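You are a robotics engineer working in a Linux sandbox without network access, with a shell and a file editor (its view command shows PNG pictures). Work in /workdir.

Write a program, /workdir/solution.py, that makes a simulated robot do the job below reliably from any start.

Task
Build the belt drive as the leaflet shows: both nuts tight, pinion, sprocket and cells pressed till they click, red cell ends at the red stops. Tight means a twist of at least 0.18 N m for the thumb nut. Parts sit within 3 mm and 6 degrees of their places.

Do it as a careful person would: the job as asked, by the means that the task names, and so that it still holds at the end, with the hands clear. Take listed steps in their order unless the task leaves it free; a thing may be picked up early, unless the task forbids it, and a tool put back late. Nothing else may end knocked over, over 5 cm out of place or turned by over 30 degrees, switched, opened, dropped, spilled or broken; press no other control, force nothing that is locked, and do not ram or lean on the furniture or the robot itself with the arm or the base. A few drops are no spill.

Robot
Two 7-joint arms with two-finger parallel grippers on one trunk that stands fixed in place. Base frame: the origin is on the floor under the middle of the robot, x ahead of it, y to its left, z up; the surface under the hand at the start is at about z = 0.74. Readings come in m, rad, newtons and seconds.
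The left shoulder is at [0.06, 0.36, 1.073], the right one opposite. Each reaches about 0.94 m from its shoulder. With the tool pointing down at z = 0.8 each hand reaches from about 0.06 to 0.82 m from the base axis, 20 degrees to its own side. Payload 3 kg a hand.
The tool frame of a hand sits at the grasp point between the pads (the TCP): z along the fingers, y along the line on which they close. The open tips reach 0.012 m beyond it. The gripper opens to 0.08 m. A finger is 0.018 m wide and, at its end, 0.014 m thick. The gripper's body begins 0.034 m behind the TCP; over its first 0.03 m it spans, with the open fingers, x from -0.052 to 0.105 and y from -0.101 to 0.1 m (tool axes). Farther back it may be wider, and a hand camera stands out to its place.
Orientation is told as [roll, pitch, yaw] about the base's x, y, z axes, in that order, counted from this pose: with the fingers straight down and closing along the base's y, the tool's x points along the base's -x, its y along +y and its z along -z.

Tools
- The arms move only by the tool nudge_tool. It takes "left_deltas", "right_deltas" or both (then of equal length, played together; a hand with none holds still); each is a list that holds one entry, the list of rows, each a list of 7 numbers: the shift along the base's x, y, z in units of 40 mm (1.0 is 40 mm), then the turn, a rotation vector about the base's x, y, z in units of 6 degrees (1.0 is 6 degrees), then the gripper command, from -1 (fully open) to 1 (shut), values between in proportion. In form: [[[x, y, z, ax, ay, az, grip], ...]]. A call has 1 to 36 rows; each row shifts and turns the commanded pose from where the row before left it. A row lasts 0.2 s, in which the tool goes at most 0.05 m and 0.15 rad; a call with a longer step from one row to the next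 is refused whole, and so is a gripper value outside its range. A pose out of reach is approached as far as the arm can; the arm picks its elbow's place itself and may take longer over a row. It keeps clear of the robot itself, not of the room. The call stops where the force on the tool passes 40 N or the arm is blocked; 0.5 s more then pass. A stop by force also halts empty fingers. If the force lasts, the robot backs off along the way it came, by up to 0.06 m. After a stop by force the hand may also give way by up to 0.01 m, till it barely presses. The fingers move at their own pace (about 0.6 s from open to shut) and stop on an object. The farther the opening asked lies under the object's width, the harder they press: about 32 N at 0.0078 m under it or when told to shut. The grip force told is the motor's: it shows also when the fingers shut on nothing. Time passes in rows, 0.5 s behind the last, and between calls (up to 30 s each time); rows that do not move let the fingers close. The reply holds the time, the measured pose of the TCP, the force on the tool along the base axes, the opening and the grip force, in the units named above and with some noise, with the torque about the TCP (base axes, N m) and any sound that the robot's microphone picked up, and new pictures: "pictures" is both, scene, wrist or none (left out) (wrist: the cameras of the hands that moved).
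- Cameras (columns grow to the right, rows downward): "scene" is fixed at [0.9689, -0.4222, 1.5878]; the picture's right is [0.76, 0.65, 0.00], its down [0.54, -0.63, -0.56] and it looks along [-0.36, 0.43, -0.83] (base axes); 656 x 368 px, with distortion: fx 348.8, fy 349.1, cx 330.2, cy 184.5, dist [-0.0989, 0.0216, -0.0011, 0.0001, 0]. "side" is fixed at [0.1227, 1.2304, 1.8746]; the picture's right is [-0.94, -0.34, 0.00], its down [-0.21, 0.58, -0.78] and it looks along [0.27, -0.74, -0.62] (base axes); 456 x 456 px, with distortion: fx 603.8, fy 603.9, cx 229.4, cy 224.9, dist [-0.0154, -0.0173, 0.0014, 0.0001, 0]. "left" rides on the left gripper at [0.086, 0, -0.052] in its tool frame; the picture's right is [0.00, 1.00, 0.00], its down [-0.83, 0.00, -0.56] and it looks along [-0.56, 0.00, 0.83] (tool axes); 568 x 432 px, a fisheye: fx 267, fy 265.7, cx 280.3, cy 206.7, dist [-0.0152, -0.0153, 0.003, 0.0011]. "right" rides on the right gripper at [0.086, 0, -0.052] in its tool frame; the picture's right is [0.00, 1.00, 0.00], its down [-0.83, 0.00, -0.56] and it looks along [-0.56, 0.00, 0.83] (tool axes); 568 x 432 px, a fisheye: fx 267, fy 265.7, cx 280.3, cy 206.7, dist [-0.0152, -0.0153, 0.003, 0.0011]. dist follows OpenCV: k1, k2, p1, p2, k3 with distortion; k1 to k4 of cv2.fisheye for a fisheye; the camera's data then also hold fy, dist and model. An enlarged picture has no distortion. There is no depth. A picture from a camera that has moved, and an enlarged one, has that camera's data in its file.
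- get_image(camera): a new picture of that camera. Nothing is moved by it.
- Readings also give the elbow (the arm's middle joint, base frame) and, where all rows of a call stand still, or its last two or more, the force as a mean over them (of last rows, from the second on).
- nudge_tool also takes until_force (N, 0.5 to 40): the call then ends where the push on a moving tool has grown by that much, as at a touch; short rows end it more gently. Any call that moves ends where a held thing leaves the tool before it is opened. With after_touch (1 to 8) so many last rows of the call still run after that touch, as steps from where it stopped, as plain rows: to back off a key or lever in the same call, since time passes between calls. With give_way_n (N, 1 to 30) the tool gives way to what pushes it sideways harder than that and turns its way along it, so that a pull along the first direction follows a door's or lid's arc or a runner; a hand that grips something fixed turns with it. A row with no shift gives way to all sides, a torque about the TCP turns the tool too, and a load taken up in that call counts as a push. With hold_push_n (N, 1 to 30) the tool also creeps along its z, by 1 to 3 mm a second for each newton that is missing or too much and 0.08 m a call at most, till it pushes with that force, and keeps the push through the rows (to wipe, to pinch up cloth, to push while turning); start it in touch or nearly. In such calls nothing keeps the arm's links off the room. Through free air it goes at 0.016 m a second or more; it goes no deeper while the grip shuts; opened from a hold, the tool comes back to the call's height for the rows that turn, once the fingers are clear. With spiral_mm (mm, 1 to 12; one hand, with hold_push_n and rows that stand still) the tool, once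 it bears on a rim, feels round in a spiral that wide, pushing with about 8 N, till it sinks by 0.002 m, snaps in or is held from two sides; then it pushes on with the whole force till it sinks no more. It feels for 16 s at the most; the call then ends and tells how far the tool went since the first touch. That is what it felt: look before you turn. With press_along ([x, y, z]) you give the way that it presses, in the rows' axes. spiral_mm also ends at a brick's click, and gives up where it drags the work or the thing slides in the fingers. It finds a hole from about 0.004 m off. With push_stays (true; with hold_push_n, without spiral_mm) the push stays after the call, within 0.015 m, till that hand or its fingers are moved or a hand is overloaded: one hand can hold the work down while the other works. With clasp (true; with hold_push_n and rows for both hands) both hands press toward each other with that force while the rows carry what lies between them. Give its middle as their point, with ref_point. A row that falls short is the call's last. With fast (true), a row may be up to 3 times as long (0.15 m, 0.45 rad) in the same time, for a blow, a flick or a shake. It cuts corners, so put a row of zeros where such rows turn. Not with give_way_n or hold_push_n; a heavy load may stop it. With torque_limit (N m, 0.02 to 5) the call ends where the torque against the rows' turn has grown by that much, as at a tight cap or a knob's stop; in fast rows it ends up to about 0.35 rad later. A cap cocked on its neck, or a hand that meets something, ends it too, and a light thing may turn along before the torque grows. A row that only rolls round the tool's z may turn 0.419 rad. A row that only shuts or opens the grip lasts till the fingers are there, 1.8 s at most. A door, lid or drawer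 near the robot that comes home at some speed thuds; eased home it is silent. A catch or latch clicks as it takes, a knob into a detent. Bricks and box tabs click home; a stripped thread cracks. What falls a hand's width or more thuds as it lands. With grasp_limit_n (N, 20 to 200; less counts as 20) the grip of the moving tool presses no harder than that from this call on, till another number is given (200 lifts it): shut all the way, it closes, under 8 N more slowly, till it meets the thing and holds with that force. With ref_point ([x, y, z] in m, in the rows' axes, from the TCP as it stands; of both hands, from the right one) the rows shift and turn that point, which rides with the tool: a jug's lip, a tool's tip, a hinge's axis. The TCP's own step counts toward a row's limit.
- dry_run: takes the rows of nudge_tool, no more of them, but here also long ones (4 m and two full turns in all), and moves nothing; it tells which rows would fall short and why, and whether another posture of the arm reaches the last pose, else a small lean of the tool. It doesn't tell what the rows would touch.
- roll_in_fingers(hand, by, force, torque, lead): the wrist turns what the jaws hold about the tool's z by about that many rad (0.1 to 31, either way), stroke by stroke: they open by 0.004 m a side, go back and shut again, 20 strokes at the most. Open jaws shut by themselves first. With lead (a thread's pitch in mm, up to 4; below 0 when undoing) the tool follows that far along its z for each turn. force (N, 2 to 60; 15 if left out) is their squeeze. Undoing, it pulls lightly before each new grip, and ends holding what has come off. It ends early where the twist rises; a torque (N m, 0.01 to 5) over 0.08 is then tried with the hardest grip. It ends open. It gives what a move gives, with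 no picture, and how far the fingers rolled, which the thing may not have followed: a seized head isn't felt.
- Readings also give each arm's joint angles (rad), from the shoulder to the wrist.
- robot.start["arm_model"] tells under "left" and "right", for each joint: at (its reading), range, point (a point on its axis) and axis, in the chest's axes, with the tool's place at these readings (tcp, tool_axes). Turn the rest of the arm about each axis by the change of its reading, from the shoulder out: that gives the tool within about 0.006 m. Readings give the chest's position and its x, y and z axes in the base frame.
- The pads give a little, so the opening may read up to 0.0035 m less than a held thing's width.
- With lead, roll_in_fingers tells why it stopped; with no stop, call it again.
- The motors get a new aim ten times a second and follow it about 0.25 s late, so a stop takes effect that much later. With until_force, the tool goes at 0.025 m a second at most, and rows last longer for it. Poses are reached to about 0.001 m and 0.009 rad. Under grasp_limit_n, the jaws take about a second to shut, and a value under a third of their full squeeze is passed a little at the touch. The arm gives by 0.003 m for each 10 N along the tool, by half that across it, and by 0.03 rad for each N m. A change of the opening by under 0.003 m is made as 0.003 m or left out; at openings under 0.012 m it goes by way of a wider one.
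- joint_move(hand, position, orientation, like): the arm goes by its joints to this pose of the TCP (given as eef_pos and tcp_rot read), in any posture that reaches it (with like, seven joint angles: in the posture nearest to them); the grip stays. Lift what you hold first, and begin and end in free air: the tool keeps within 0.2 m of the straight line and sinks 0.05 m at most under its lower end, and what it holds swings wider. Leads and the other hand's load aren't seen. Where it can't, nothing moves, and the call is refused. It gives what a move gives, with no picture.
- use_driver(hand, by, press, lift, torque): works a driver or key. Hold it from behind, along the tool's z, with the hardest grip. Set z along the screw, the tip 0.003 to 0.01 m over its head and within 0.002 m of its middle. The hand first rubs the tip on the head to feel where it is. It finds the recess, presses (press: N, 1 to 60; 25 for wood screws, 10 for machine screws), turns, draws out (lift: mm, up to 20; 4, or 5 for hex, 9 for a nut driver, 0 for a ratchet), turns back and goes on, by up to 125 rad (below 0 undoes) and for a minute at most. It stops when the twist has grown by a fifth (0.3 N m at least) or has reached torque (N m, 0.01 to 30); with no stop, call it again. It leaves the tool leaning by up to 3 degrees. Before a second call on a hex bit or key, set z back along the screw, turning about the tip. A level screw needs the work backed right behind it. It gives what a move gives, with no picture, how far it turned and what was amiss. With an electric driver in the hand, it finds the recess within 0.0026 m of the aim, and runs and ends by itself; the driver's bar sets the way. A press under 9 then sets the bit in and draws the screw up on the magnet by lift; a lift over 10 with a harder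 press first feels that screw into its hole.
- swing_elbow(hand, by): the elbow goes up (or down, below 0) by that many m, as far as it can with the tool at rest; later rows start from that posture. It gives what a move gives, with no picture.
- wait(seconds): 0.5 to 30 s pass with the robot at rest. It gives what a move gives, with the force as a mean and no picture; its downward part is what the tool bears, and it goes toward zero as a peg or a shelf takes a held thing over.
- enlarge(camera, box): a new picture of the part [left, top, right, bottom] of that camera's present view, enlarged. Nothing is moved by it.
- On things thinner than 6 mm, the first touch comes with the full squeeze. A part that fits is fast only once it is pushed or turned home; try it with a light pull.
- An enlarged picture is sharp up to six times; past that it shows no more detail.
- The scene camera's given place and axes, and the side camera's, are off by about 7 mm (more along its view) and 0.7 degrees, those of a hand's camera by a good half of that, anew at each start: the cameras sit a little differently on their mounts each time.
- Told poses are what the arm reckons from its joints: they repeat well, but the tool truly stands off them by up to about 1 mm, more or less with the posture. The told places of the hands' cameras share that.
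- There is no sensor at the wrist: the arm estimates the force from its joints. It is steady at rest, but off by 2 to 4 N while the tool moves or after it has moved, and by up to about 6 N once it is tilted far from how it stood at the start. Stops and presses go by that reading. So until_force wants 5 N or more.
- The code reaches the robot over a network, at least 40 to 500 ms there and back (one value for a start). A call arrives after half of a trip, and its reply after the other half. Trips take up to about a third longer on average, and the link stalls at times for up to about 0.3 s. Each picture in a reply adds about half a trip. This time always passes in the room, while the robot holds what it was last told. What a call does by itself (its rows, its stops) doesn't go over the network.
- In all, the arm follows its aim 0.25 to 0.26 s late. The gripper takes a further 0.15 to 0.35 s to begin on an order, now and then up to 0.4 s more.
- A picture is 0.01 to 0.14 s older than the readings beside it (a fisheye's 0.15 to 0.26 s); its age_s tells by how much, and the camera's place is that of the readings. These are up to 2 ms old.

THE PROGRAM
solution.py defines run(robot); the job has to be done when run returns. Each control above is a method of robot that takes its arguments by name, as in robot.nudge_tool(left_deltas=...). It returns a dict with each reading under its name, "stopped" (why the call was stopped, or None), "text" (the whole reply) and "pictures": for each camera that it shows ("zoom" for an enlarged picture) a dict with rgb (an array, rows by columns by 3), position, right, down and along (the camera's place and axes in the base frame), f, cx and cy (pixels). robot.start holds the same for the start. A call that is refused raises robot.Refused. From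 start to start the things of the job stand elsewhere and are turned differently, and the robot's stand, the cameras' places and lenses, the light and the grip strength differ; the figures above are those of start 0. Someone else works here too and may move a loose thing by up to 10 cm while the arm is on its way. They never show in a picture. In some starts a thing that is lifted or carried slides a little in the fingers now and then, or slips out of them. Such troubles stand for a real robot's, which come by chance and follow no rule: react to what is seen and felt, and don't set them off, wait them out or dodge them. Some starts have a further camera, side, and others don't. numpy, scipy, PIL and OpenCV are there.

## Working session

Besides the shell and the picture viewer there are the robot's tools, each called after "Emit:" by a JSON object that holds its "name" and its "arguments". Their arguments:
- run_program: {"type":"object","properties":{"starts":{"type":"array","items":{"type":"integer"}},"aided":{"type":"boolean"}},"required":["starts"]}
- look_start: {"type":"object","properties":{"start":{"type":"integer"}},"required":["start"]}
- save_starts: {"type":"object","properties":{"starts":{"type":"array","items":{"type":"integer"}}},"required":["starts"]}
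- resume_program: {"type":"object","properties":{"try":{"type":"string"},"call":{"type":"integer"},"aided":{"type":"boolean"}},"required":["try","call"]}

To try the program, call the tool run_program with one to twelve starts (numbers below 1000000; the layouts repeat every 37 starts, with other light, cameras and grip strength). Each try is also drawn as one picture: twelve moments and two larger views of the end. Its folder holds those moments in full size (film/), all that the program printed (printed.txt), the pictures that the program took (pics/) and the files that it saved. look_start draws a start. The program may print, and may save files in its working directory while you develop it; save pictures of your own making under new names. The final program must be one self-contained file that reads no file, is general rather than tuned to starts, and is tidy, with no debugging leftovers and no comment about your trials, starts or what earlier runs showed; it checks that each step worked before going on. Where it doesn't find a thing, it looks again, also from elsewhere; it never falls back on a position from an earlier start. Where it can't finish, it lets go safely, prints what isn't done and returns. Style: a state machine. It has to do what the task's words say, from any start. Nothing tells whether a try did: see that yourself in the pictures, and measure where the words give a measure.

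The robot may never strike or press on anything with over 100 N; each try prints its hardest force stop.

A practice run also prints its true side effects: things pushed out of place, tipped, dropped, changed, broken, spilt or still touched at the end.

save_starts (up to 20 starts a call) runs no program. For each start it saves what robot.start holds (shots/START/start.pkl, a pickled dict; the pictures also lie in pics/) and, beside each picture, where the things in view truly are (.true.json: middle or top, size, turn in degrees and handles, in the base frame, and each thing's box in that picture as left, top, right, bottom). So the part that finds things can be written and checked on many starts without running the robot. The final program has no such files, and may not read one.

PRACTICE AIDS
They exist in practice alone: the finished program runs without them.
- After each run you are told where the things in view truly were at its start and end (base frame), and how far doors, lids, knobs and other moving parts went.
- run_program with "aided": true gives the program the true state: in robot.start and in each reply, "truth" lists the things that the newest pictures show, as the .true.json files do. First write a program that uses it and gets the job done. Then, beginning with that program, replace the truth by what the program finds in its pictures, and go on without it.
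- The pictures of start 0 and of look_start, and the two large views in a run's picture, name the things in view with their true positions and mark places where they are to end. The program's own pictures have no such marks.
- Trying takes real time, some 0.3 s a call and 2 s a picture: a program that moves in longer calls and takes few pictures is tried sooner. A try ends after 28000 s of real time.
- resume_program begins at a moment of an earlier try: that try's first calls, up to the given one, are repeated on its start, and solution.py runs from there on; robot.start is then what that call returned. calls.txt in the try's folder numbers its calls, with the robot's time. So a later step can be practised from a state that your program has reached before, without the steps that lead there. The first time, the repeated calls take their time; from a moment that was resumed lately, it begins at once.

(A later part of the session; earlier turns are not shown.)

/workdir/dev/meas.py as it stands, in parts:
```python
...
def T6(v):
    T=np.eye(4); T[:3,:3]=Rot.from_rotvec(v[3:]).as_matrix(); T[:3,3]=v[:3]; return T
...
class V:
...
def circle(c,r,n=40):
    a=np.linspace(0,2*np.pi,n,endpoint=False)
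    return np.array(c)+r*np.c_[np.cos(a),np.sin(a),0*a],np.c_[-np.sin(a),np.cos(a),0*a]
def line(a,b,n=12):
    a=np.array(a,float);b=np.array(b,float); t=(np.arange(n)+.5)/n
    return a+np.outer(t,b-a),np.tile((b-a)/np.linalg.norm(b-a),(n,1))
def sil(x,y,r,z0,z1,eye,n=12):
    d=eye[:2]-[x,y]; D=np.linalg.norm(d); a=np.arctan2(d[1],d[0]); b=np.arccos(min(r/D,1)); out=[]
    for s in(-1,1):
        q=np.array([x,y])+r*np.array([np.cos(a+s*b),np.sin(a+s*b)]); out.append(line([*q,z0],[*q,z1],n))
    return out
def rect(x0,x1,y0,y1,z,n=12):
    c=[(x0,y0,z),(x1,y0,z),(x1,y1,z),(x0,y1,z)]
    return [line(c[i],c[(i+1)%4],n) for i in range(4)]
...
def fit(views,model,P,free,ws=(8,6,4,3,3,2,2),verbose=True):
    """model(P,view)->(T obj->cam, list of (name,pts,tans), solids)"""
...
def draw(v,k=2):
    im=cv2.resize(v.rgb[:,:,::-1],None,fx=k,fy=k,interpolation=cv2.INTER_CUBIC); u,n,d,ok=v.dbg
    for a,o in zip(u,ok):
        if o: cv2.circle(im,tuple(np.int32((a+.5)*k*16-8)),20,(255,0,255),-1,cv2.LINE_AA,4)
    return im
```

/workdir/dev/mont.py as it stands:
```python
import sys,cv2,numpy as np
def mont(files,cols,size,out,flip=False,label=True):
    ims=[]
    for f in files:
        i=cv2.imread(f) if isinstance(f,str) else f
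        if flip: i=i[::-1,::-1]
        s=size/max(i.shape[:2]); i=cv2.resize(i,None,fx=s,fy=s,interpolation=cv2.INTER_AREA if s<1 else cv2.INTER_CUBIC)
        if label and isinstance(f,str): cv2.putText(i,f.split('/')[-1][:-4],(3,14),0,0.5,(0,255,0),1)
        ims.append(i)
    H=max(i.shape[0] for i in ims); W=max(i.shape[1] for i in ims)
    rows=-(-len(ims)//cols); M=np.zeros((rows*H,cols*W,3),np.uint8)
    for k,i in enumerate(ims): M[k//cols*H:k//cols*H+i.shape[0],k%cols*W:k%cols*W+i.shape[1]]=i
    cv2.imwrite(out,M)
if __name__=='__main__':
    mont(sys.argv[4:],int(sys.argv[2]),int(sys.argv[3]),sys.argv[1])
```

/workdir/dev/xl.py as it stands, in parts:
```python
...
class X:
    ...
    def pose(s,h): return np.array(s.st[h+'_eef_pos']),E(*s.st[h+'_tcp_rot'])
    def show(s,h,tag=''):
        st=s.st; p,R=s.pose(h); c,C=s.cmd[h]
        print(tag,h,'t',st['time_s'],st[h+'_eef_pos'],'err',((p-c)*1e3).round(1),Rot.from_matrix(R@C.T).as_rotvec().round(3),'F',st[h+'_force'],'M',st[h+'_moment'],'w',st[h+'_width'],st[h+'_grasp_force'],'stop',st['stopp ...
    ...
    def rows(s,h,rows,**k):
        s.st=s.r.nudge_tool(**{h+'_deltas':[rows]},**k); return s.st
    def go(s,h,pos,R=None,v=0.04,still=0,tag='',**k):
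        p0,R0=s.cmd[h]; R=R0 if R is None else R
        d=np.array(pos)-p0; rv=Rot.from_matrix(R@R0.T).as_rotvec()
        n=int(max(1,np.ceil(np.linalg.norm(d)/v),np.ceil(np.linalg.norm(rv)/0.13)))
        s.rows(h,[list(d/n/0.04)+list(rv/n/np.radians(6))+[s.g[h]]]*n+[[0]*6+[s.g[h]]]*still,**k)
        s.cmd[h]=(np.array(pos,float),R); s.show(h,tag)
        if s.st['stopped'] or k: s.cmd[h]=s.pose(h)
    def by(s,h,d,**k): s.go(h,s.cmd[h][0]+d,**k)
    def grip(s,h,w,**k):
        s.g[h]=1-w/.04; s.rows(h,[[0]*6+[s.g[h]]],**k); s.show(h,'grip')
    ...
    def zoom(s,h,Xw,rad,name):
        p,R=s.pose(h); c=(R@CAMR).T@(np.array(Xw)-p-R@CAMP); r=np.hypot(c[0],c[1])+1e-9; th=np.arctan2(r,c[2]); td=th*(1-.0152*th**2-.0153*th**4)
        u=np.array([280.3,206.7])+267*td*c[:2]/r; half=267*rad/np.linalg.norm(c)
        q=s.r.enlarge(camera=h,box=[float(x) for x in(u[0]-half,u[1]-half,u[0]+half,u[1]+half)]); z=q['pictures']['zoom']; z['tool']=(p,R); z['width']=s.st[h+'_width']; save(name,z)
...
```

View /tmp/m1.png

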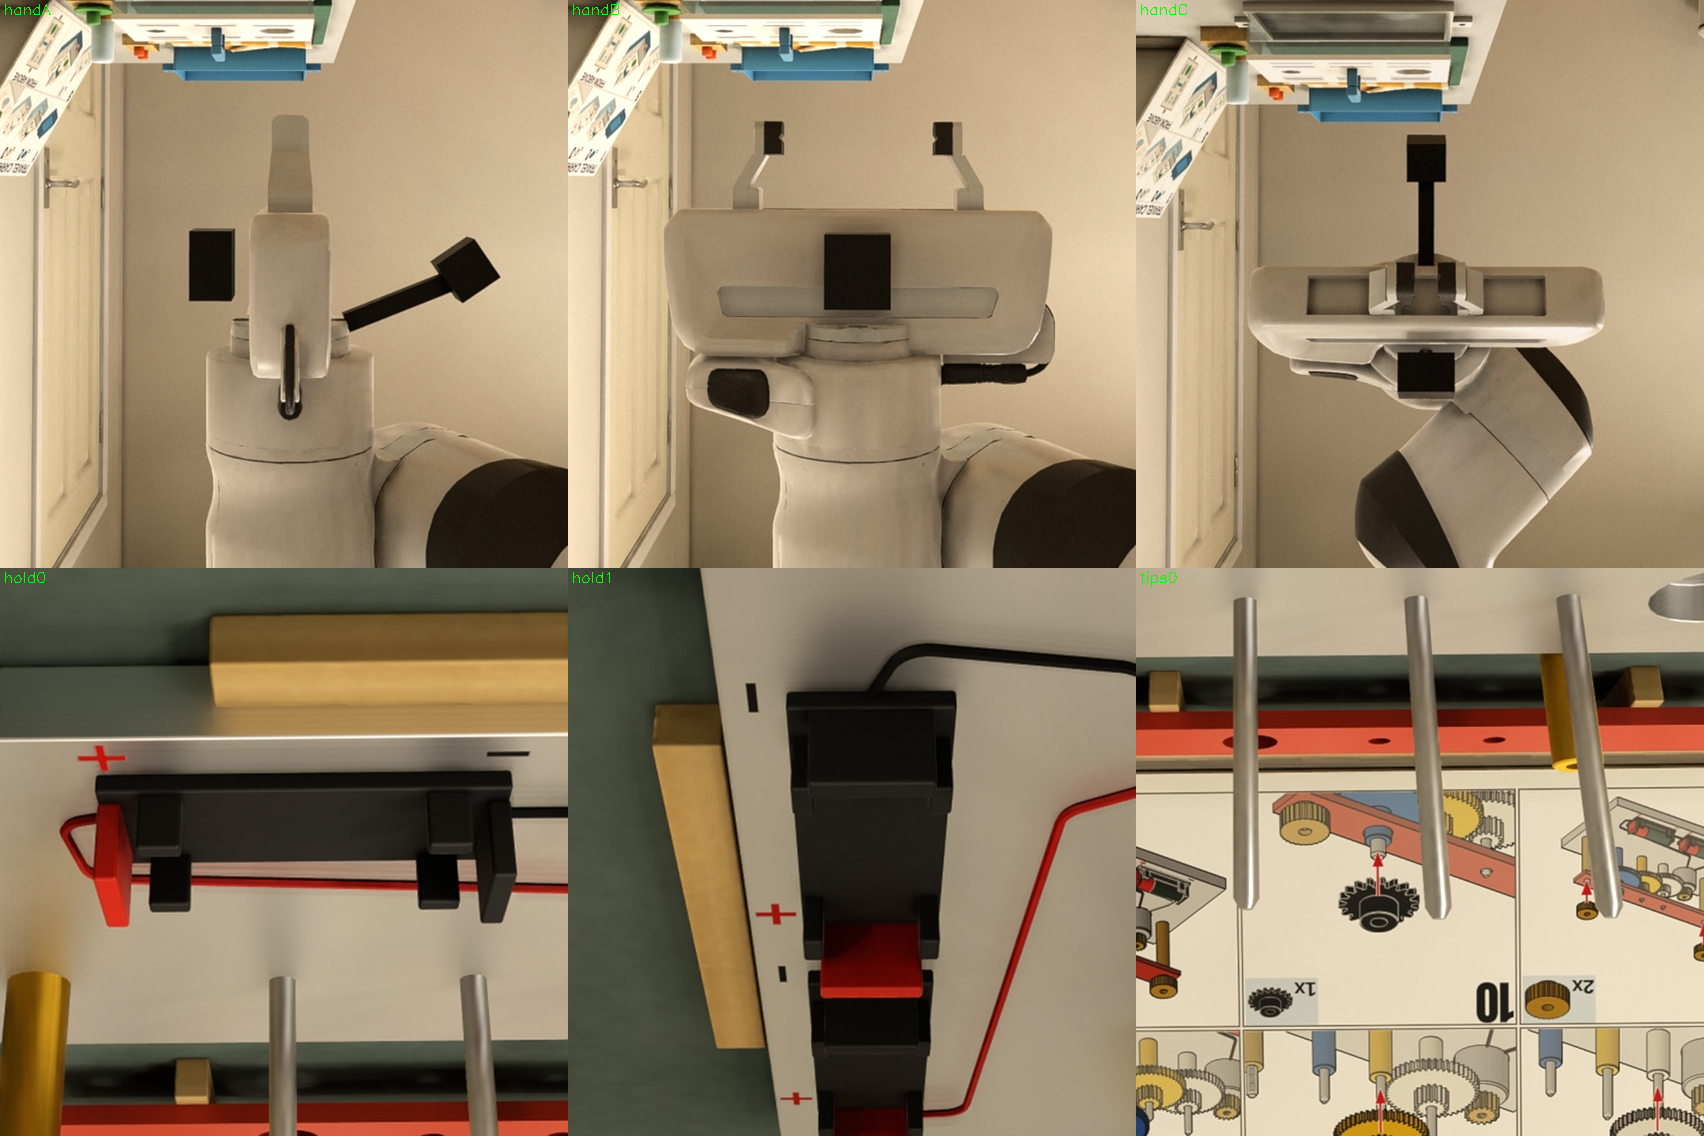

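View /tmp/m2.png

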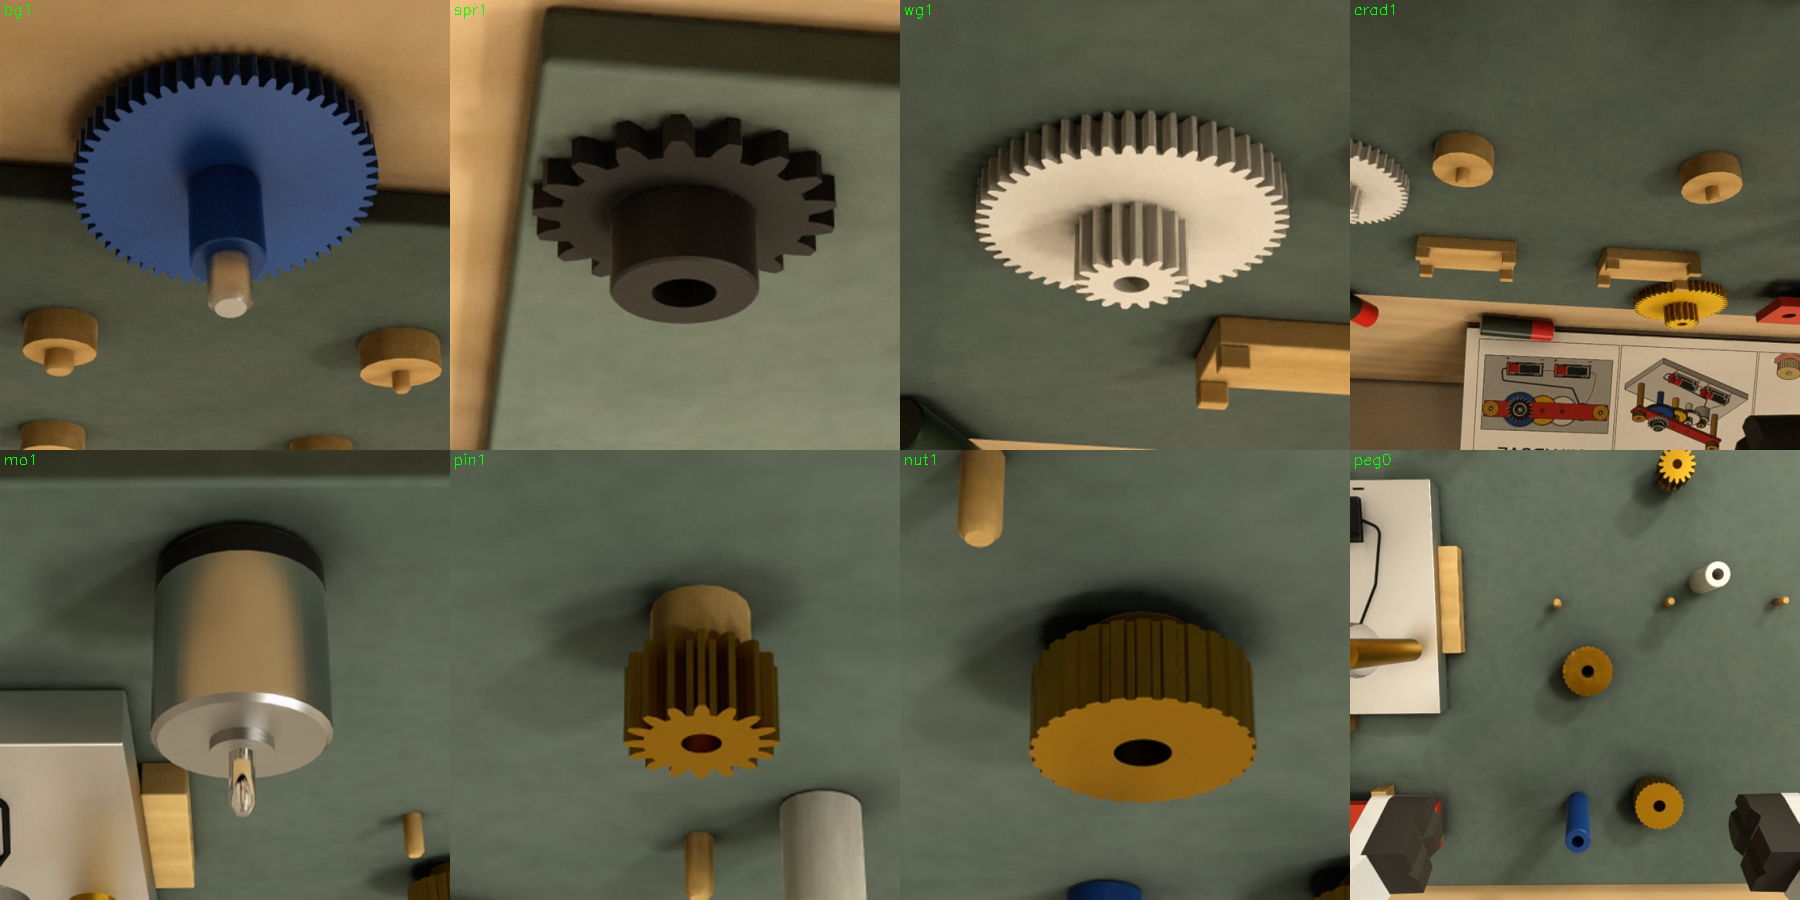

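```bash
cd /workdir/dev; head -20 ../runs/008_start0/printed.txt | cut -c1-230; cat > parts_meas.py <<'E'
from meas import *
from mont import mont
D='/workdir/runs/008_start0/'
P0=pickle.load(open('/tmp/P.pkl','rb'))
calL=[P0[k] for k in 'cx cy cz ca cb cc'.split()]
def plate(P,v):
    g=type('o',(),P); C=v.T@T6([g.cx,g.cy,g.cz,g.ca,g.cb,g.cc])
    T=np.linalg.inv(C)@T6([g.px,g.py,g.pz,0,0,g.pc]); eye=np.linalg.inv(T)[:3,3]
    E=[('out',*e) for e in rect(-.06,.06,-.102,.102,0,30)]
    if ST:
      for y in(.088,-.088): E+=[('po',*e) for e in sil(.026,y,.0059,.002,.054,eye)]
    return T,E,[]
P=dict(cx=0,cy=0,cz=0,ca=0,cb=0,cc=0,px=.658,py=.043,pz=.761,pc=0); ST=0
vs=[V(D+f'rv{k}.pkl') for k in range(3)]
fit(vs,plate,P,list(P),(20,14,8,5),0); ST=1; fit(vs,plate,P,list(P),(3,2,2))
calR=[P[k] for k in 'cx cy cz ca cb cc'.split()]
def rev(cal,prof,rings):
    def m(P,v):
        val=lambda a:P[a] if isinstance(a,str) else a
        T=np.linalg.inv(v.T@T6(cal))@T6([P['x'],P['y'],P['z'],P['a'],P['b'],0]); eye=np.linalg.inv(T)[:3,3]; E=[];S=[]
        for r,z0,z1 in prof:
            r,z0,z1=val(r),val(z0),val(z1); S.append(('c',0,0,r,z0,z1))
            E+=[('c',*circle((0,0,z0),r,60)),('c',*circle((0,0,z1),r,60))]+[('s',*e) for e in sil(0,0,r,z0,z1,eye,8)]
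        for r,z in rings: E.append(('r',*circle((0,0,val(z)),val(r),30)))
        return T,E,S
    return m
out=[]
for n,cal,pos,prof,rings,G in[
 ('bg',calR,[.5218,-.183,.7465,0,-.225],[('R',0,'h'),('r','h','h2'),('r2','h2',.034)],[],dict(R=.0268,h=.006,r=.006,h2=.024,r2=.0035)),
 ('spr',calR,[.564,-.275,.749,0,0],[('R',0,'h'),('r','h',.015)],[('b0',.015)],dict(R=.017,h=.005,r=.008,b0=.0035)),
 ('wg',calR,[.701,-.258,.749,0,0],[('R',0,'h'),('r','h',.016)],[('b0',.016)],dict(R=.0228,h=.006,r=.007,b0=.0027)),
 ('mo',calL,[.558,.167,.748,0,0],[('R',0,'h'),('r','h','h2'),('r2','h2',.044)],[('R','c')],dict(R=.014,h=.031,r=.005,h2=.033,r2=.002,c=.005)),
 ('pin',calL,[.595,.268,.756,0,0],[('R',0,.01)],[('b0',.01)],dict(R=.007,b0=.002)),
 ('nut',calL,[.696,.224,.748,0,0],[('r',0,'h'),('R','h',.015)],[('b0',.015)],dict(R=.0125,h=.004,r=.007,b0=.003)),]:
    vs=[V(D+f'{n}{k}.pkl') for k in range(2)]; P=dict(zip('xyzab',pos)); P.update(G); m=rev(cal,prof,rings)
    fit(vs,m,P,list('xyz'),(14,10,8,5),0); print(n); fit(vs,m,P,list(P),(6,5,4,3),0);fit(vs,m,P,list(P),(3,))
    out+=[draw(vs[1],1)]
mont(out,3,568,'/tmp/m1.png')
E
python3 parts_meas.py
```

```text
 left t 1.9 [0.5002, 0.1401, 0.9999] err [ 0.2  0.1 -0.1] [0. 0. 0.] F [-0.6, 1.9, 1.4] M [-0.24, 0.12, -0.03] w 0.08 0.0 stop None []
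 right t 6.2 [0.4997, -0.3, 1.0612] err [-0.3  0.   1.2] [-0.002 -0.002 -0.   ] F [1.5, 2.3, 0.6] M [-0.26, 0.2, -0.17] w 0.08 0.1 stop None []
 left t 10.6 [0.5002, 0.1402, 0.9999] err [ 0.2  0.2 -0.1] [0.002 0.003 0.004] F [0.4, -0.6, 1.2] M [0.05, 0.04, 0.08] w 0.08 0.1 stop None []
grip left t 12.8 [0.5002, 0.1402, 0.9999] err [ 0.2  0.2 -0.1] [0.002 0.003 0.004] F [0.4, -0.6, 1.3] M [0.05, 0.04, 0.07] w 0.0122 0.0 stop None []
 left t 16.2 [0.5003, 0.1397, 1.0501] err [ 0.3 -0.3  0.1] [ 0.003  0.001 -0.   ] F [-0.2, 0.3, 4.3] M [0.22, 0.18, -0.01] w 0.0122 0.1 stop None []
 left t 21.0 [0.5006, 0.3007, 1.001] err [0.6 0.7 1. ] [ 0.002 -0.002 -0.002] F [-2.7, -0.8, 1.6] M [0.16, -0.19, -0.11] w 0.0122 0.1 stop None []
grip left t 22.8 [0.5005, 0.3008, 1.0011] err [0.5 0.8 1.1] [ 0.002 -0.002 -0.002] F [-2.7, -0.8, 1.7] M [0.16, -0.2, -0.11] w 0.0797 0.1 stop None []
 right t 27.0 [0.671, 0.0216, 0.9537] err [-12.  -21.4   6.8] [ 0.069 -0.069  0.073] F [-0.8, 0.7, 1.5] M [-0.06, -0.2, 0.21] w 0.08 0.1 stop None ['right hand out of reach, approached as far as the arm can: row 16 (row 16: the ar
 right t 30.1 [0.5432, 0.0012, 0.92] err [-11.  -20.8   7.3] [ 0.002 -0.068  0.1  ] F [-1.1, 3.2, 0.6] M [-0.31, -0.01, -0.12] w 0.08 0.0 stop None []
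 right t 33.7 [0.6418, -0.0385, 0.9444] err [-11.9 -21.2   6.6] [0.07  0.02  0.104] F [-0.6, 1.2, 0.3] M [-0.22, -0.04, 0.17] w 0.08 0.2 stop None []
 right t 37.8 [0.5363, -0.2035, 0.8826] err [-12.6 -20.5   7.4] [ 0.062 -0.064  0.075] F [-0.2, 1.1, -0.2] M [-0.08, -0.09, 0.08] w 0.08 0.1 stop None []
 right t 40.8 [0.4318, -0.2033, 0.8609] err [-12.9 -20.3   7.5] [-0.025 -0.067  0.097] F [-1.3, 1.3, 0.2] M [-0.19, 0.15, 0.07] w 0.08 0.1 stop None []
 right t 43.9 [0.5825, -0.2958, 0.8754] err [-12.4 -20.8   7.2] [ 0.066 -0.068  0.079] F [-2.4, 0.3, 0.6] M [-0.07, -0.18, 0.17] w 0.08 0.0 stop None []
 right t 47.8 [0.4786, -0.2956, 0.854] err [-12.1 -20.6   7.6] [-0.024 -0.063  0.101] F [-0.5, 2.9, -0.8] M [-0.29, 0.11, -0.13] w 0.08 0.1 stop None []
 right t 51.0 [0.7191, -0.279, 0.8763] err [-12.8 -21.    7.1] [ 0.068 -0.065  0.071] F [-1.4, -0.2, 0.1] M [0.01, -0.08, 0.2] w 0.08 0.0 stop None []
 right t 54.1 [0.6146, -0.2787, 0.8551] err [-13.1 -20.7   7.7] [-0.025 -0.067  0.101] F [0.0, 0.9, -0.6] M [-0.15, 0.21, -0.03] w 0.08 0.1 stop None []
 right t 57.3 [0.7386, -0.1903, 0.8761] err [-12.3 -20.3   6.9] [ 0.064 -0.07   0.077] F [-1.1, 0.8, 2.0] M [-0.17, -0.26, 0.15] w 0.08 0.1 stop None []
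 right t 60.5 [0.6347, -0.1909, 0.8547] err [-12.  -20.9   7.3] [-0.021 -0.066  0.097] F [-0.3, 4.2, -0.2] M [-0.41, 0.15, -0.18] w 0.08 0.1 stop None []
 right t 63.8 [0.4376, -0.4206, 1.0568] err [-12.4 -20.6   6.8] [ 0.026 -0.065  0.099] F [-1.1, 2.3, 0.6] M [-0.26, -0.02, 0.13] w 0.08 0.0 stop None []
 left t 65.8 [0.5888, 0.167, 0.8833] err [-0.1  0.   0.1] [-0.     0.001  0.002] F [-1.2, 0.0, 0.4] M [0.0, -0.04, 0.06] w 0.0797 0.0 stop None []
3 488 0.165 0.162
2 488 0.148 0.147
2 488 0.144 0.144
cx=-0.78(0.34) cy=-0.02(0.32) cz=0.87(0.17) ca=4.88(1.06) cb=-1.48(1.20) cc=-0.77(1.23) px=658.59(0.07) py=43.73(0.08) pz=761.23(0.15) pc=5.91(1.41)
bg
3 418 1.028 1.061
x=522.89(0.04) y=-182.31(0.03) z=746.58(0.05) a=7.23(1.22) b=-242.75(1.37) R=27.00(0.03) h=5.51(0.09) r=6.93(0.03) h2=24.02(0.07) r2=3.37(0.02)
spr
3 139 0.835 0.69
x=565.08(0.03) y=-274.53(0.03) z=748.06(0.04) a=-8.74(2.13) b=11.44(2.04) R=17.05(0.03) h=5.30(0.07) r=7.94(0.04) b0=4.38(0.02)
wg
3 297 0.805 0.743
x=701.68(0.03) y=-257.26(0.03) z=750.01(0.03) a=1.70(1.74) b=-3.39(1.60) R=22.80(0.02) h=6.00(0.05) r=6.79(0.02) b0=2.83(0.02)
mo
3 506 1.165 1.11
x=558.18(0.05) y=167.65(0.04) z=748.56(0.03) a=4.95(1.21) b=-26.65(1.29) R=13.67(0.02) h=31.54(0.05) r=4.56(0.03) h2=34.06(0.05) r2=1.45(0.01) c=5.83(0.08)
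pin
3 140 0.719 0.689
x=595.11(0.03) y=268.47(0.03) z=756.38(0.03) a=-5.28(2.51) b=-9.50(2.64) R=6.81(0.02) b0=2.34(0.02)
nut
3 277 0.317 0.332
x=695.88(0.03) y=224.34(0.03) z=748.95(0.02) a=-3.33(1.76) b=-3.14(1.65) R=12.99(0.01) h=4.91(0.04) r=6.81(0.05) b0=3.34(0.01)
```

View /tmp/m1.png

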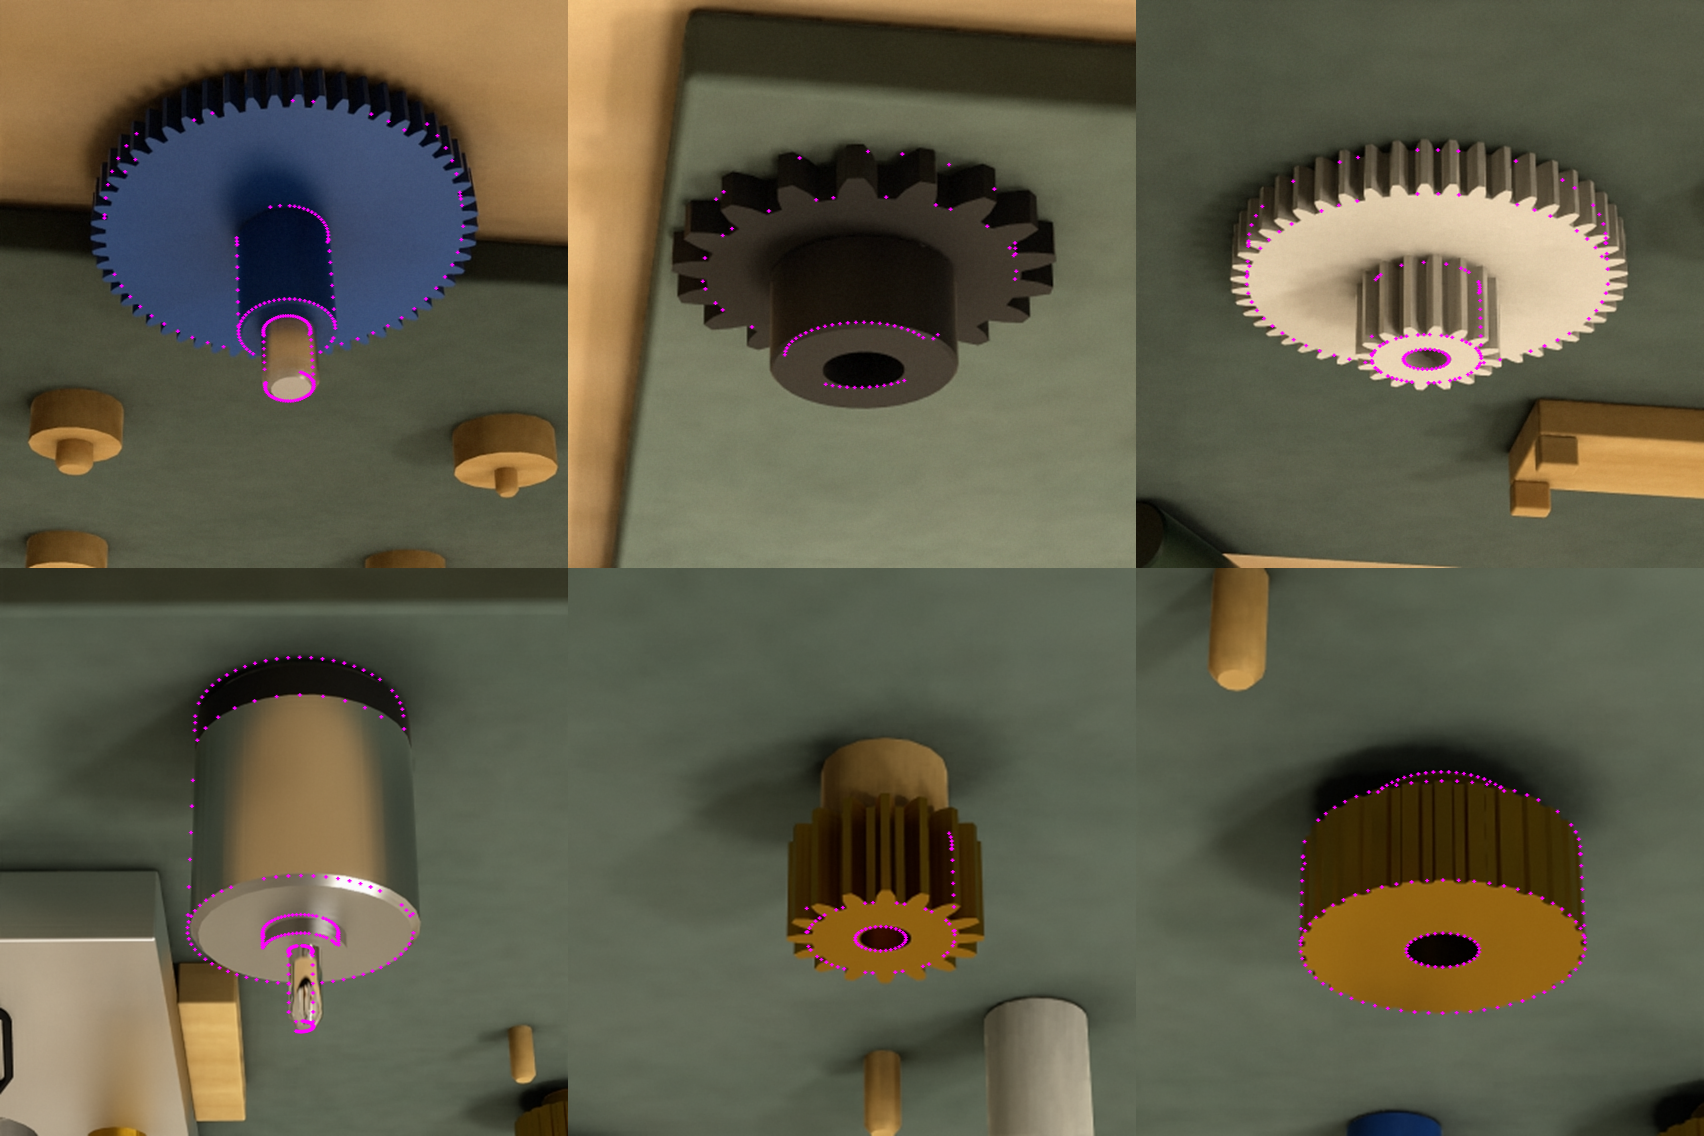

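```bash
cd /workdir && cat >> dev/xl.py <<'E'
    def tr(s,*names):
        for t in s.st.get('truth',[]):
            if any(n in t['name'] for n in names): print('   TRUE',t['name'],t['centre'],t['yaw'],t['tilt'],t['foot_top_z'])
    def press(s,h,f,n=5,**k):
        s.rows(h,[[0]*6+[s.g[h]]]*n,hold_push_n=f,**k); s.show(h,'press%s'%f); s.cmd[h]=s.pose(h)
def Rx(a): return Rot.from_rotvec([a,0,0]).as_matrix()
def Ry(a): return Rot.from_rotvec([0,a,0]).as_matrix()
def Rz(a): return Rot.from_rotvec([0,0,a]).as_matrix()
d2r=np.radians
E
cat > solution.py <<'E'
import sys; sys.path.insert(0,'/workdir/dev')
from xl import *
def run(robot):
    x=X(robot); h='right'
    x.go('left',[0.5,0.35,1.0],E())
    x.go(h,[0.7,-0.283,0.95],E(0,0,d2r(100)))
    x.grip(h,0.03)
    x.go(h,[0.8205,-0.2825,0.82],E(0,0,d2r(209)))
    x.by(h,[0,0,-0.02]); 
    x.go(h,[0.8205,-0.2825,0.7635],v=0.01,until_force=8)
    x.grip(h,0.0); x.tr('cell')
    x.by(h,[0,0,0.06]); x.tr('cell')
    x.zoom(h,x.pose(h)[0]-[0,0,.007],.04,'cellheld')
    R=Ry(d2r(-18))@E(0,0,d2r(90)); C=np.array([0.6186,0.0057,0.771]); off=R@[0,0,.0075]
    x.go(h,[0.6,-0.1,0.88],R); x.go(h,C-off+[0,0,.07]); x.go(h,C-off+[0,0,.025]); x.tr('cell')
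    x.zoom(h,C,.06,'cellhover')
    x.go(h,C-off+[0,0,-.002],v=0.003,until_force=6); x.tr('cell')
    x.zoom(h,C,.06,'celldown')
    x.grip(h,0.02); x.tr('cell')
    x.by(h,[0,0,0.09]); x.tr('cell')
    x.go(h,[0.6,0.0057,0.88],E()); x.grip(h,0.004); x.go(h,C+[0,0,.035])
    x.go(h,C+[0,0,.012],v=0.003,until_force=6); x.tr('cell')
    for f in(8,14,20,28): x.press(h,f); x.tr('cell')
    x.by(h,[0,0,0.09]); x.tr('cell'); x.grip(h,0.08); x.zoom(h,C,.06,'cellin')
    x.go(h,[0.45,-0.4,1.0],E())
    h='left'; R=E(0,0,d2r(-90))
    x.grip(h,0.045); x.go(h,[0.558,0.1675,0.86],R); x.go(h,[0.558,0.1675,0.781],v=.01,until_force=8); x.grip(h,0); x.by(h,[0,0,.1]); x.tr('motor')
    W=np.array([0.684,0.1015,0.7515+.0325])
    x.go(h,W+[0,0,.1]); x.zoom(h,x.pose(h)[0]-[0,0,.015],.06,'moheld'); x.go(h,W+[0,0,.02]); x.tr('motor'); x.go(h,W+[0,0,-.004],v=.003,until_force=6); x.tr('motor')
    x.grip(h,0.036); x.by(h,[0,0,.1]); x.tr('motor')
    x.grip(h,0.03); x.go(h,[0.595,0.2685,0.86]); x.go(h,[0.595,0.2685,0.79]); x.go(h,[0.595,0.2685,0.768],v=.005,until_force=8); x.grip(h,0); x.by(h,[0,0,.11]); x.tr('pinion')
    W=np.array([0.684,0.1015,0.7855+.0115])
    x.go(h,W+[0,0,.08]); x.zoom(h,x.pose(h)[0]-[0,0,.008],.04,'pinheld'); x.go(h,W+[0,0,.02]); x.tr('pinion'); x.go(h,W+[0,0,-.004],v=.003,until_force=6); x.tr('pinion')
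    for f in(8,14,20,28): x.press(h,f); x.tr('pinion')
    x.grip(h,0.025); x.by(h,[0,0,.1]); x.tr('motor')
E
```

```text
(no output)
```

Emit:
{"name": "run_program", "arguments": {"starts": [0], "aided": true}}

```text
start 0: the program crashed; ended at 29 s after 15 calls; force stops 0; side effects: drive plate is still touched; picture: runs/009_start0/film.png
truly, at the start (base frame, m): can motor middle [0.558, 0.167, 0.771], turned 162.0 degrees; white bush middle [0.649, 0.286, 0.762], turned 85.0 degrees; white gear middle [0.701, -0.258, 0.757], turned -87.0 degrees; yellow bush middle [0.736, 0.08, 0.766], turned -179.0 degrees; yellow gear middle [0.799, -0.095, 0.757], turned -116.0 degrees; blue bush middle [0.773, 0.218, 0.77], turned -54.0 degrees; blue gear middle [0.518, -0.183, 0.763], turned -2.0 degrees; gear bridge middle [0.78, 0.043, 0.761], turned -90.0 degrees; motor pinion middle [0.595, 0.268, 0.762], turned -90.0 degrees; thumb nut middle [0.696, 0.224, 0.756], turned -13.0 degrees; thumb nut middle [0.769, 0.262, 0.756], turned 117.0 degrees; chain sprocket middle [0.564, -0.275, 0.756], turned -89.0 degrees; cell middle [0.877, -0.18, 0.747], turned 83.0 degrees; cell middle [0.82, -0.283, 0.756], turned 29.0 degrees; drive plate middle [0.658, 0.043, 0.792], turned -90.0 degrees; belt drive work board middle [0.68, 0.043, 0.751], turned -90.0 degrees
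truly, at the end (base frame, m): can motor middle [0.558, 0.167, 0.771], turned 161.0 degrees; white bush middle [0.649, 0.286, 0.762], turned 85.0 degrees; white gear middle [0.701, -0.258, 0.757], turned -88.0 degrees; yellow bush middle [0.736, 0.08, 0.766], turned -179.0 degrees; yellow gear middle [0.799, -0.095, 0.757], turned -116.0 degrees; blue bush middle [0.773, 0.218, 0.77], turned -54.0 degrees; blue gear middle [0.518, -0.183, 0.763], turned -2.0 degrees; gear bridge middle [0.78, 0.043, 0.761], turned -90.0 degrees; motor pinion middle [0.595, 0.268, 0.762], turned -90.0 degrees; thumb nut middle [0.696, 0.224, 0.756], turned -14.0 degrees; thumb nut middle [0.769, 0.262, 0.756], turned 117.0 degrees; chain sprocket middle [0.564, -0.275, 0.756], turned -89.0 degrees; cell middle [0.877, -0.18, 0.747], turned 83.0 degrees; cell middle [0.82, -0.283, 0.756], turned 29.0 degrees; drive plate middle [0.658, 0.043, 0.792], turned -90.0 degrees; belt drive work board middle [0.68, 0.043, 0.751], turned -90.0 degrees
got"]
grip right t 15.1 [0.8203, -0.2833, 0.7858] err [-0.2  0.1  0. ] [0.002 0.001 0.002] F [0.7, 2.1, 0.9] M [-0.18, 0.2, 0.04] w 0.0 24.8 stop None []
   TRUE cell [0.877, -0.18, 0.747] 83.0 45 [0.737, 0.757]
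   TRUE cell [0.82, -0.283, 0.756] 29.0 0 [0.749, 0.763]
 right t 16.5 [0.8202, -0.2836, 0.8451] err [-0.3 -0.2 -0.7] [0.002 0.001 0.002] F [0.0, 1.1, -0.9] M [-0.18, 0.04, 0.15] w 0.0 25.2 stop None []
   TRUE cell [0.877, -0.18, 0.747] 83.0 45 [0.737, 0.757]
   TRUE cell [0.82, -0.283, 0.756] 29.0 0 [0.749, 0.763]
 right t 21.2 [0.5993, -0.0992, 0.8796] err [-0.7  0.8 -0.4] [-0.002 -0.002  0.   ] F [-0.1, 2.5, -0.2] M [-0.31, 0.18, -0.03] w 0.0 25.1 stop None []
 right t 23.4 [0.6156, 0.0049, 0.848] err [-0.7 -0.8 -0.1] [-0.003  0.     0.003] F [-0.7, 2.8, -0.3] M [-0.3, 0.16, 0.08] w 0.0 24.9 stop None []
 right t 25.4 [0.6154, 0.0065, 0.8028] err [-0.9  0.8 -0.3] [-0.004 -0.001  0.001] F [0.2, 1.8, 0.9] M [-0.14, 0.2, 0.07] w 0.0 25.0 stop None []
   TRUE cell [0.877, -0.18, 0.747] 83.0 45 [0.737, 0.757]
   TRUE cell [0.82, -0.283, 0.756] 29.0 0 [0.749, 0.763]
 right t 28.9 [0.6152, 0.0065, 0.7794] err [-1.1  0.8  3.3] [-0.002  0.     0.003] F [-0.1, 1.2, 2.1] M [-0.03, 0.14, 0.12] w 0.0 25.2 stop stopped in row 10 (right hand): the force on the tool changed by as much as was asked; the commanded pose now lies on the row's line, as far along as the tool got ["stopped in row 10 (right hand): the force on the tool changed by as much as was asked; the commanded pose now lies on the row's line, as far along as the tool got"]
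   TRUE cell [0.877, -0.18, 0.747] 83.0 45 [0.737, 0.757]
   TRUE cell [0.82, -0.283, 0.756] 29.0 0 [0.749, 0.763]
Traceback (most recent call last):
  File "solution.py", line 18, in run
    x.zoom(h,C,.06,'celldown')
    ~~~~~~^^^^^^^^^^^^^^^^^^^^
  File "/workdir/dev/xl.py", line 34, in zoom
    q=s.r.enlarge(camera=h,box=[float(x) for x in(u[0]-half,u[1]-half,u[0]+half,u[1]+half)]); z=q['pictures']['zoom']; z['tool']=(p,R); z['width']=s.st[h+'_width']; save(name,z)
Refused: 453.0079822574112 is not a number from 0 to 432
```

```bash
cd /workdir/runs/009_start0; cut -c1-330 printed.txt | grep -v 'cell \[0.877' | head -62; python3 /workdir/dev/mont.py /tmp/m1.png 3 568 cellheld.png cellhover.png celldown.png cellin.png moheld.png pinheld.png
```

```text
 left t 1.5 [0.5, 0.3496, 0.9995] err [ 0.  -0.4 -0.5] [-0.004 -0.002 -0.   ] F [-1.1, -0.8, 1.5] M [0.12, -0.06, 0.0] w 0.08 0.0 stop None []
 right t 5.2 [0.7001, -0.2825, 0.9508] err [0.1 0.5 0.8] [ 0.003  0.001 -0.   ] F [-1.0, 2.6, 0.7] M [-0.31, 0.02, 0.2] w 0.08 0.0 stop None []
grip right t 7.0 [0.6999, -0.2827, 0.9503] err [-0.1  0.3  0.3] [ 0.003 -0.001 -0.003] F [0.7, 2.1, -0.3] M [-0.31, 0.15, 0.17] w 0.0294 0.0 stop None []
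 right t 10.8 [0.8199, -0.2827, 0.8196] err [-0.6 -0.2 -0.4] [0.005 0.002 0.004] F [0.5, 2.9, 0.3] M [-0.36, 0.02, 0.22] w 0.0294 0.1 stop None []
 right t 11.8 [0.8205, -0.283, 0.8] err [ 0.  -0.5  0. ] [ 0.005 -0.001  0.001] F [-0.5, 2.6, 1.2] M [-0.18, -0.05, 0.08] w 0.0294 0.0 stop None []
 right t 13.6 [0.8205, -0.2834, 0.7858] err [ 0.  -0.9 22.3] [-0.002 -0.001 -0.004] F [1.3, 1.8, 1.8] M [-0.23, 0.21, 0.09] w 0.0294 0.0 stop stopped in row 3 (right hand): the force on the tool changed by as much as was asked; the commanded pose now lies on the row's line, as far along as the tool got ["stopped in row 3 (right 
grip right t 15.1 [0.8203, -0.2833, 0.7858] err [-0.2  0.1  0. ] [0.002 0.001 0.002] F [0.7, 2.1, 0.9] M [-0.18, 0.2, 0.04] w 0.0 24.8 stop None []
   TRUE cell [0.82, -0.283, 0.756] 29.0 0 [0.749, 0.763]
 right t 16.5 [0.8202, -0.2836, 0.8451] err [-0.3 -0.2 -0.7] [0.002 0.001 0.002] F [0.0, 1.1, -0.9] M [-0.18, 0.04, 0.15] w 0.0 25.2 stop None []
   TRUE cell [0.82, -0.283, 0.756] 29.0 0 [0.749, 0.763]
 right t 21.2 [0.5993, -0.0992, 0.8796] err [-0.7  0.8 -0.4] [-0.002 -0.002  0.   ] F [-0.1, 2.5, -0.2] M [-0.31, 0.18, -0.03] w 0.0 25.1 stop None []
 right t 23.4 [0.6156, 0.0049, 0.848] err [-0.7 -0.8 -0.1] [-0.003  0.     0.003] F [-0.7, 2.8, -0.3] M [-0.3, 0.16, 0.08] w 0.0 24.9 stop None []
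 right t 25.4 [0.6154, 0.0065, 0.8028] err [-0.9  0.8 -0.3] [-0.004 -0.001  0.001] F [0.2, 1.8, 0.9] M [-0.14, 0.2, 0.07] w 0.0 25.0 stop None []
   TRUE cell [0.82, -0.283, 0.756] 29.0 0 [0.749, 0.763]
 right t 28.9 [0.6152, 0.0065, 0.7794] err [-1.1  0.8  3.3] [-0.002  0.     0.003] F [-0.1, 1.2, 2.1] M [-0.03, 0.14, 0.12] w 0.0 25.2 stop stopped in row 10 (right hand): the force on the tool changed by as much as was asked; the commanded pose now lies on the row's line, as far along as the tool got ["stopped in row 10 (right 
   TRUE cell [0.82, -0.283, 0.756] 29.0 0 [0.749, 0.763]
Traceback (most recent call last):
  File "solution.py", line 18, in run
    x.zoom(h,C,.06,'celldown')
    ~~~~~~^^^^^^^^^^^^^^^^^^^^
  File "/workdir/dev/xl.py", line 34, in zoom
    q=s.r.enlarge(camera=h,box=[float(x) for x in(u[0]-half,u[1]-half,u[0]+half,u[1]+half)]); z=q['pictures']['zoom']; z['tool']=(p,R); z['width']=s.st[h+'_width']; save(name,z)
Refused: 453.0079822574112 is not a number from 0 to 432[ WARN:0@0.038] global loadsave.cpp:275 findDecoder imread_('celldown.png'): can't open/read file: check file path/integrity
Traceback (most recent call last):
  File "/workdir/dev/mont.py", line 15, in <module>
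    mont(sys.argv[4:],int(sys.argv[2]),int(sys.argv[3]),sys.argv[1])
    ~~~~^^^^^^^^^^^^^^^^^^^^^^^^^^^^^^^^^^^^^^^^^^^^^^^^^^^^^^^^^^^^
  File "/workdir/dev/mont.py", line 7, in mont
    s=size/max(i.shape[:2]); i=cv2.resize(i,None,fx=s,fy=s,interpolation=cv2.INTER_AREA if s<1 else cv2.INTER_CUBIC)
               ^^^^^^^
AttributeError: 'NoneType' object has no attribute 'shape'
```

View /tmp/m1.png

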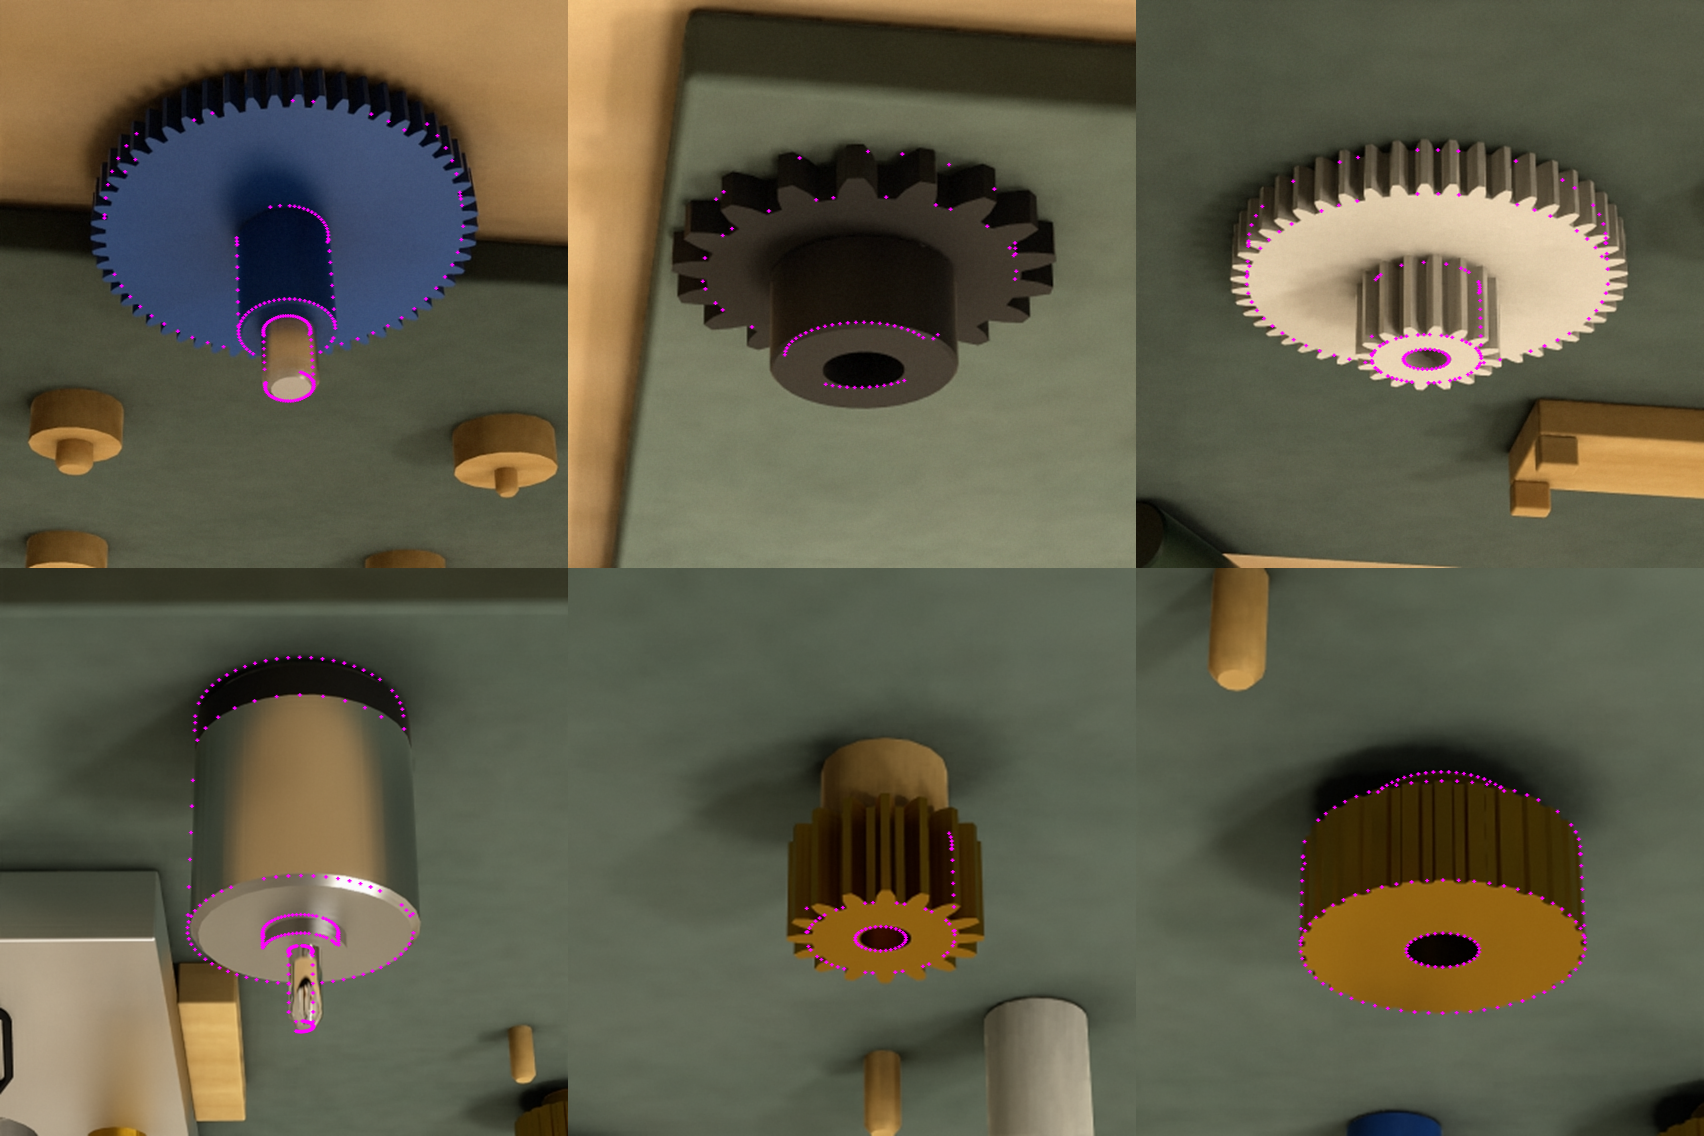

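```bash
cd /workdir/dev; cat > ortho.py <<'E'
import numpy as np,cv2,pickle
from mont import mont
def proj(p,X):
    X=X-p['position']; c=np.stack([X@p['right'],X@p['down'],X@p['along']],-1)
    r=np.hypot(c[...,0],c[...,1])+1e-9; th=np.arctan2(r,c[...,2]); k=p['dist']
    td=th*(1+k[0]*th**2+k[1]*th**4+k[2]*th**6+k[3]*th**8)
    return (p['cx']+p['f']*td*c[...,0]/r).astype(np.float32),(p['cy']+p['fy']*td*c[...,1]/r).astype(np.float32)
def ortho(p,z,x0,x1,y0,y1,res):
    xs=np.arange(x0,x1,res); ys=np.arange(y0,y1,res); X=np.stack(np.meshgrid(xs,ys,indexing='ij')+(np.full((len(xs),len(ys)),z),),-1)
    return cv2.remap(p['rgb'],*proj(p,X),cv2.INTER_LINEAR)
if __name__=='__main__':
  ims=[]
  for s in range(37):
    d=pickle.load(open(f'../shots/{s}/start.pkl','rb'))
    a=ortho(d['pictures']['right'],.82,.58,1.0,-.62,-.2,.003)[:,:,::-1]
    b=ortho(d['pictures']['right'],.742,.58,1.0,-.32,0,.003)[:,:,::-1]
    c=ortho(d['pictures']['left'],.742,.58,1.0,0,.32,.003)[:,:,::-1]
    i=np.hstack([a,b,c]).copy()
    for y in(-.32,-.42): cv2.line(i,(int((y+.62)/.003),0),(int((y+.62)/.003),20),(0,0,255),1)
    cv2.line(i,(140,int((.88-.58)/.003)),(155,int((.88-.58)/.003)),(0,0,255),1)
    cv2.putText(i,str(s),(3,20),0,0.6,(0,255,0),2); ims.append(i)
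  mont(ims,5,356,'/tmp/m1.png')
E
python3 ortho.py
```

```text
(no output)
```

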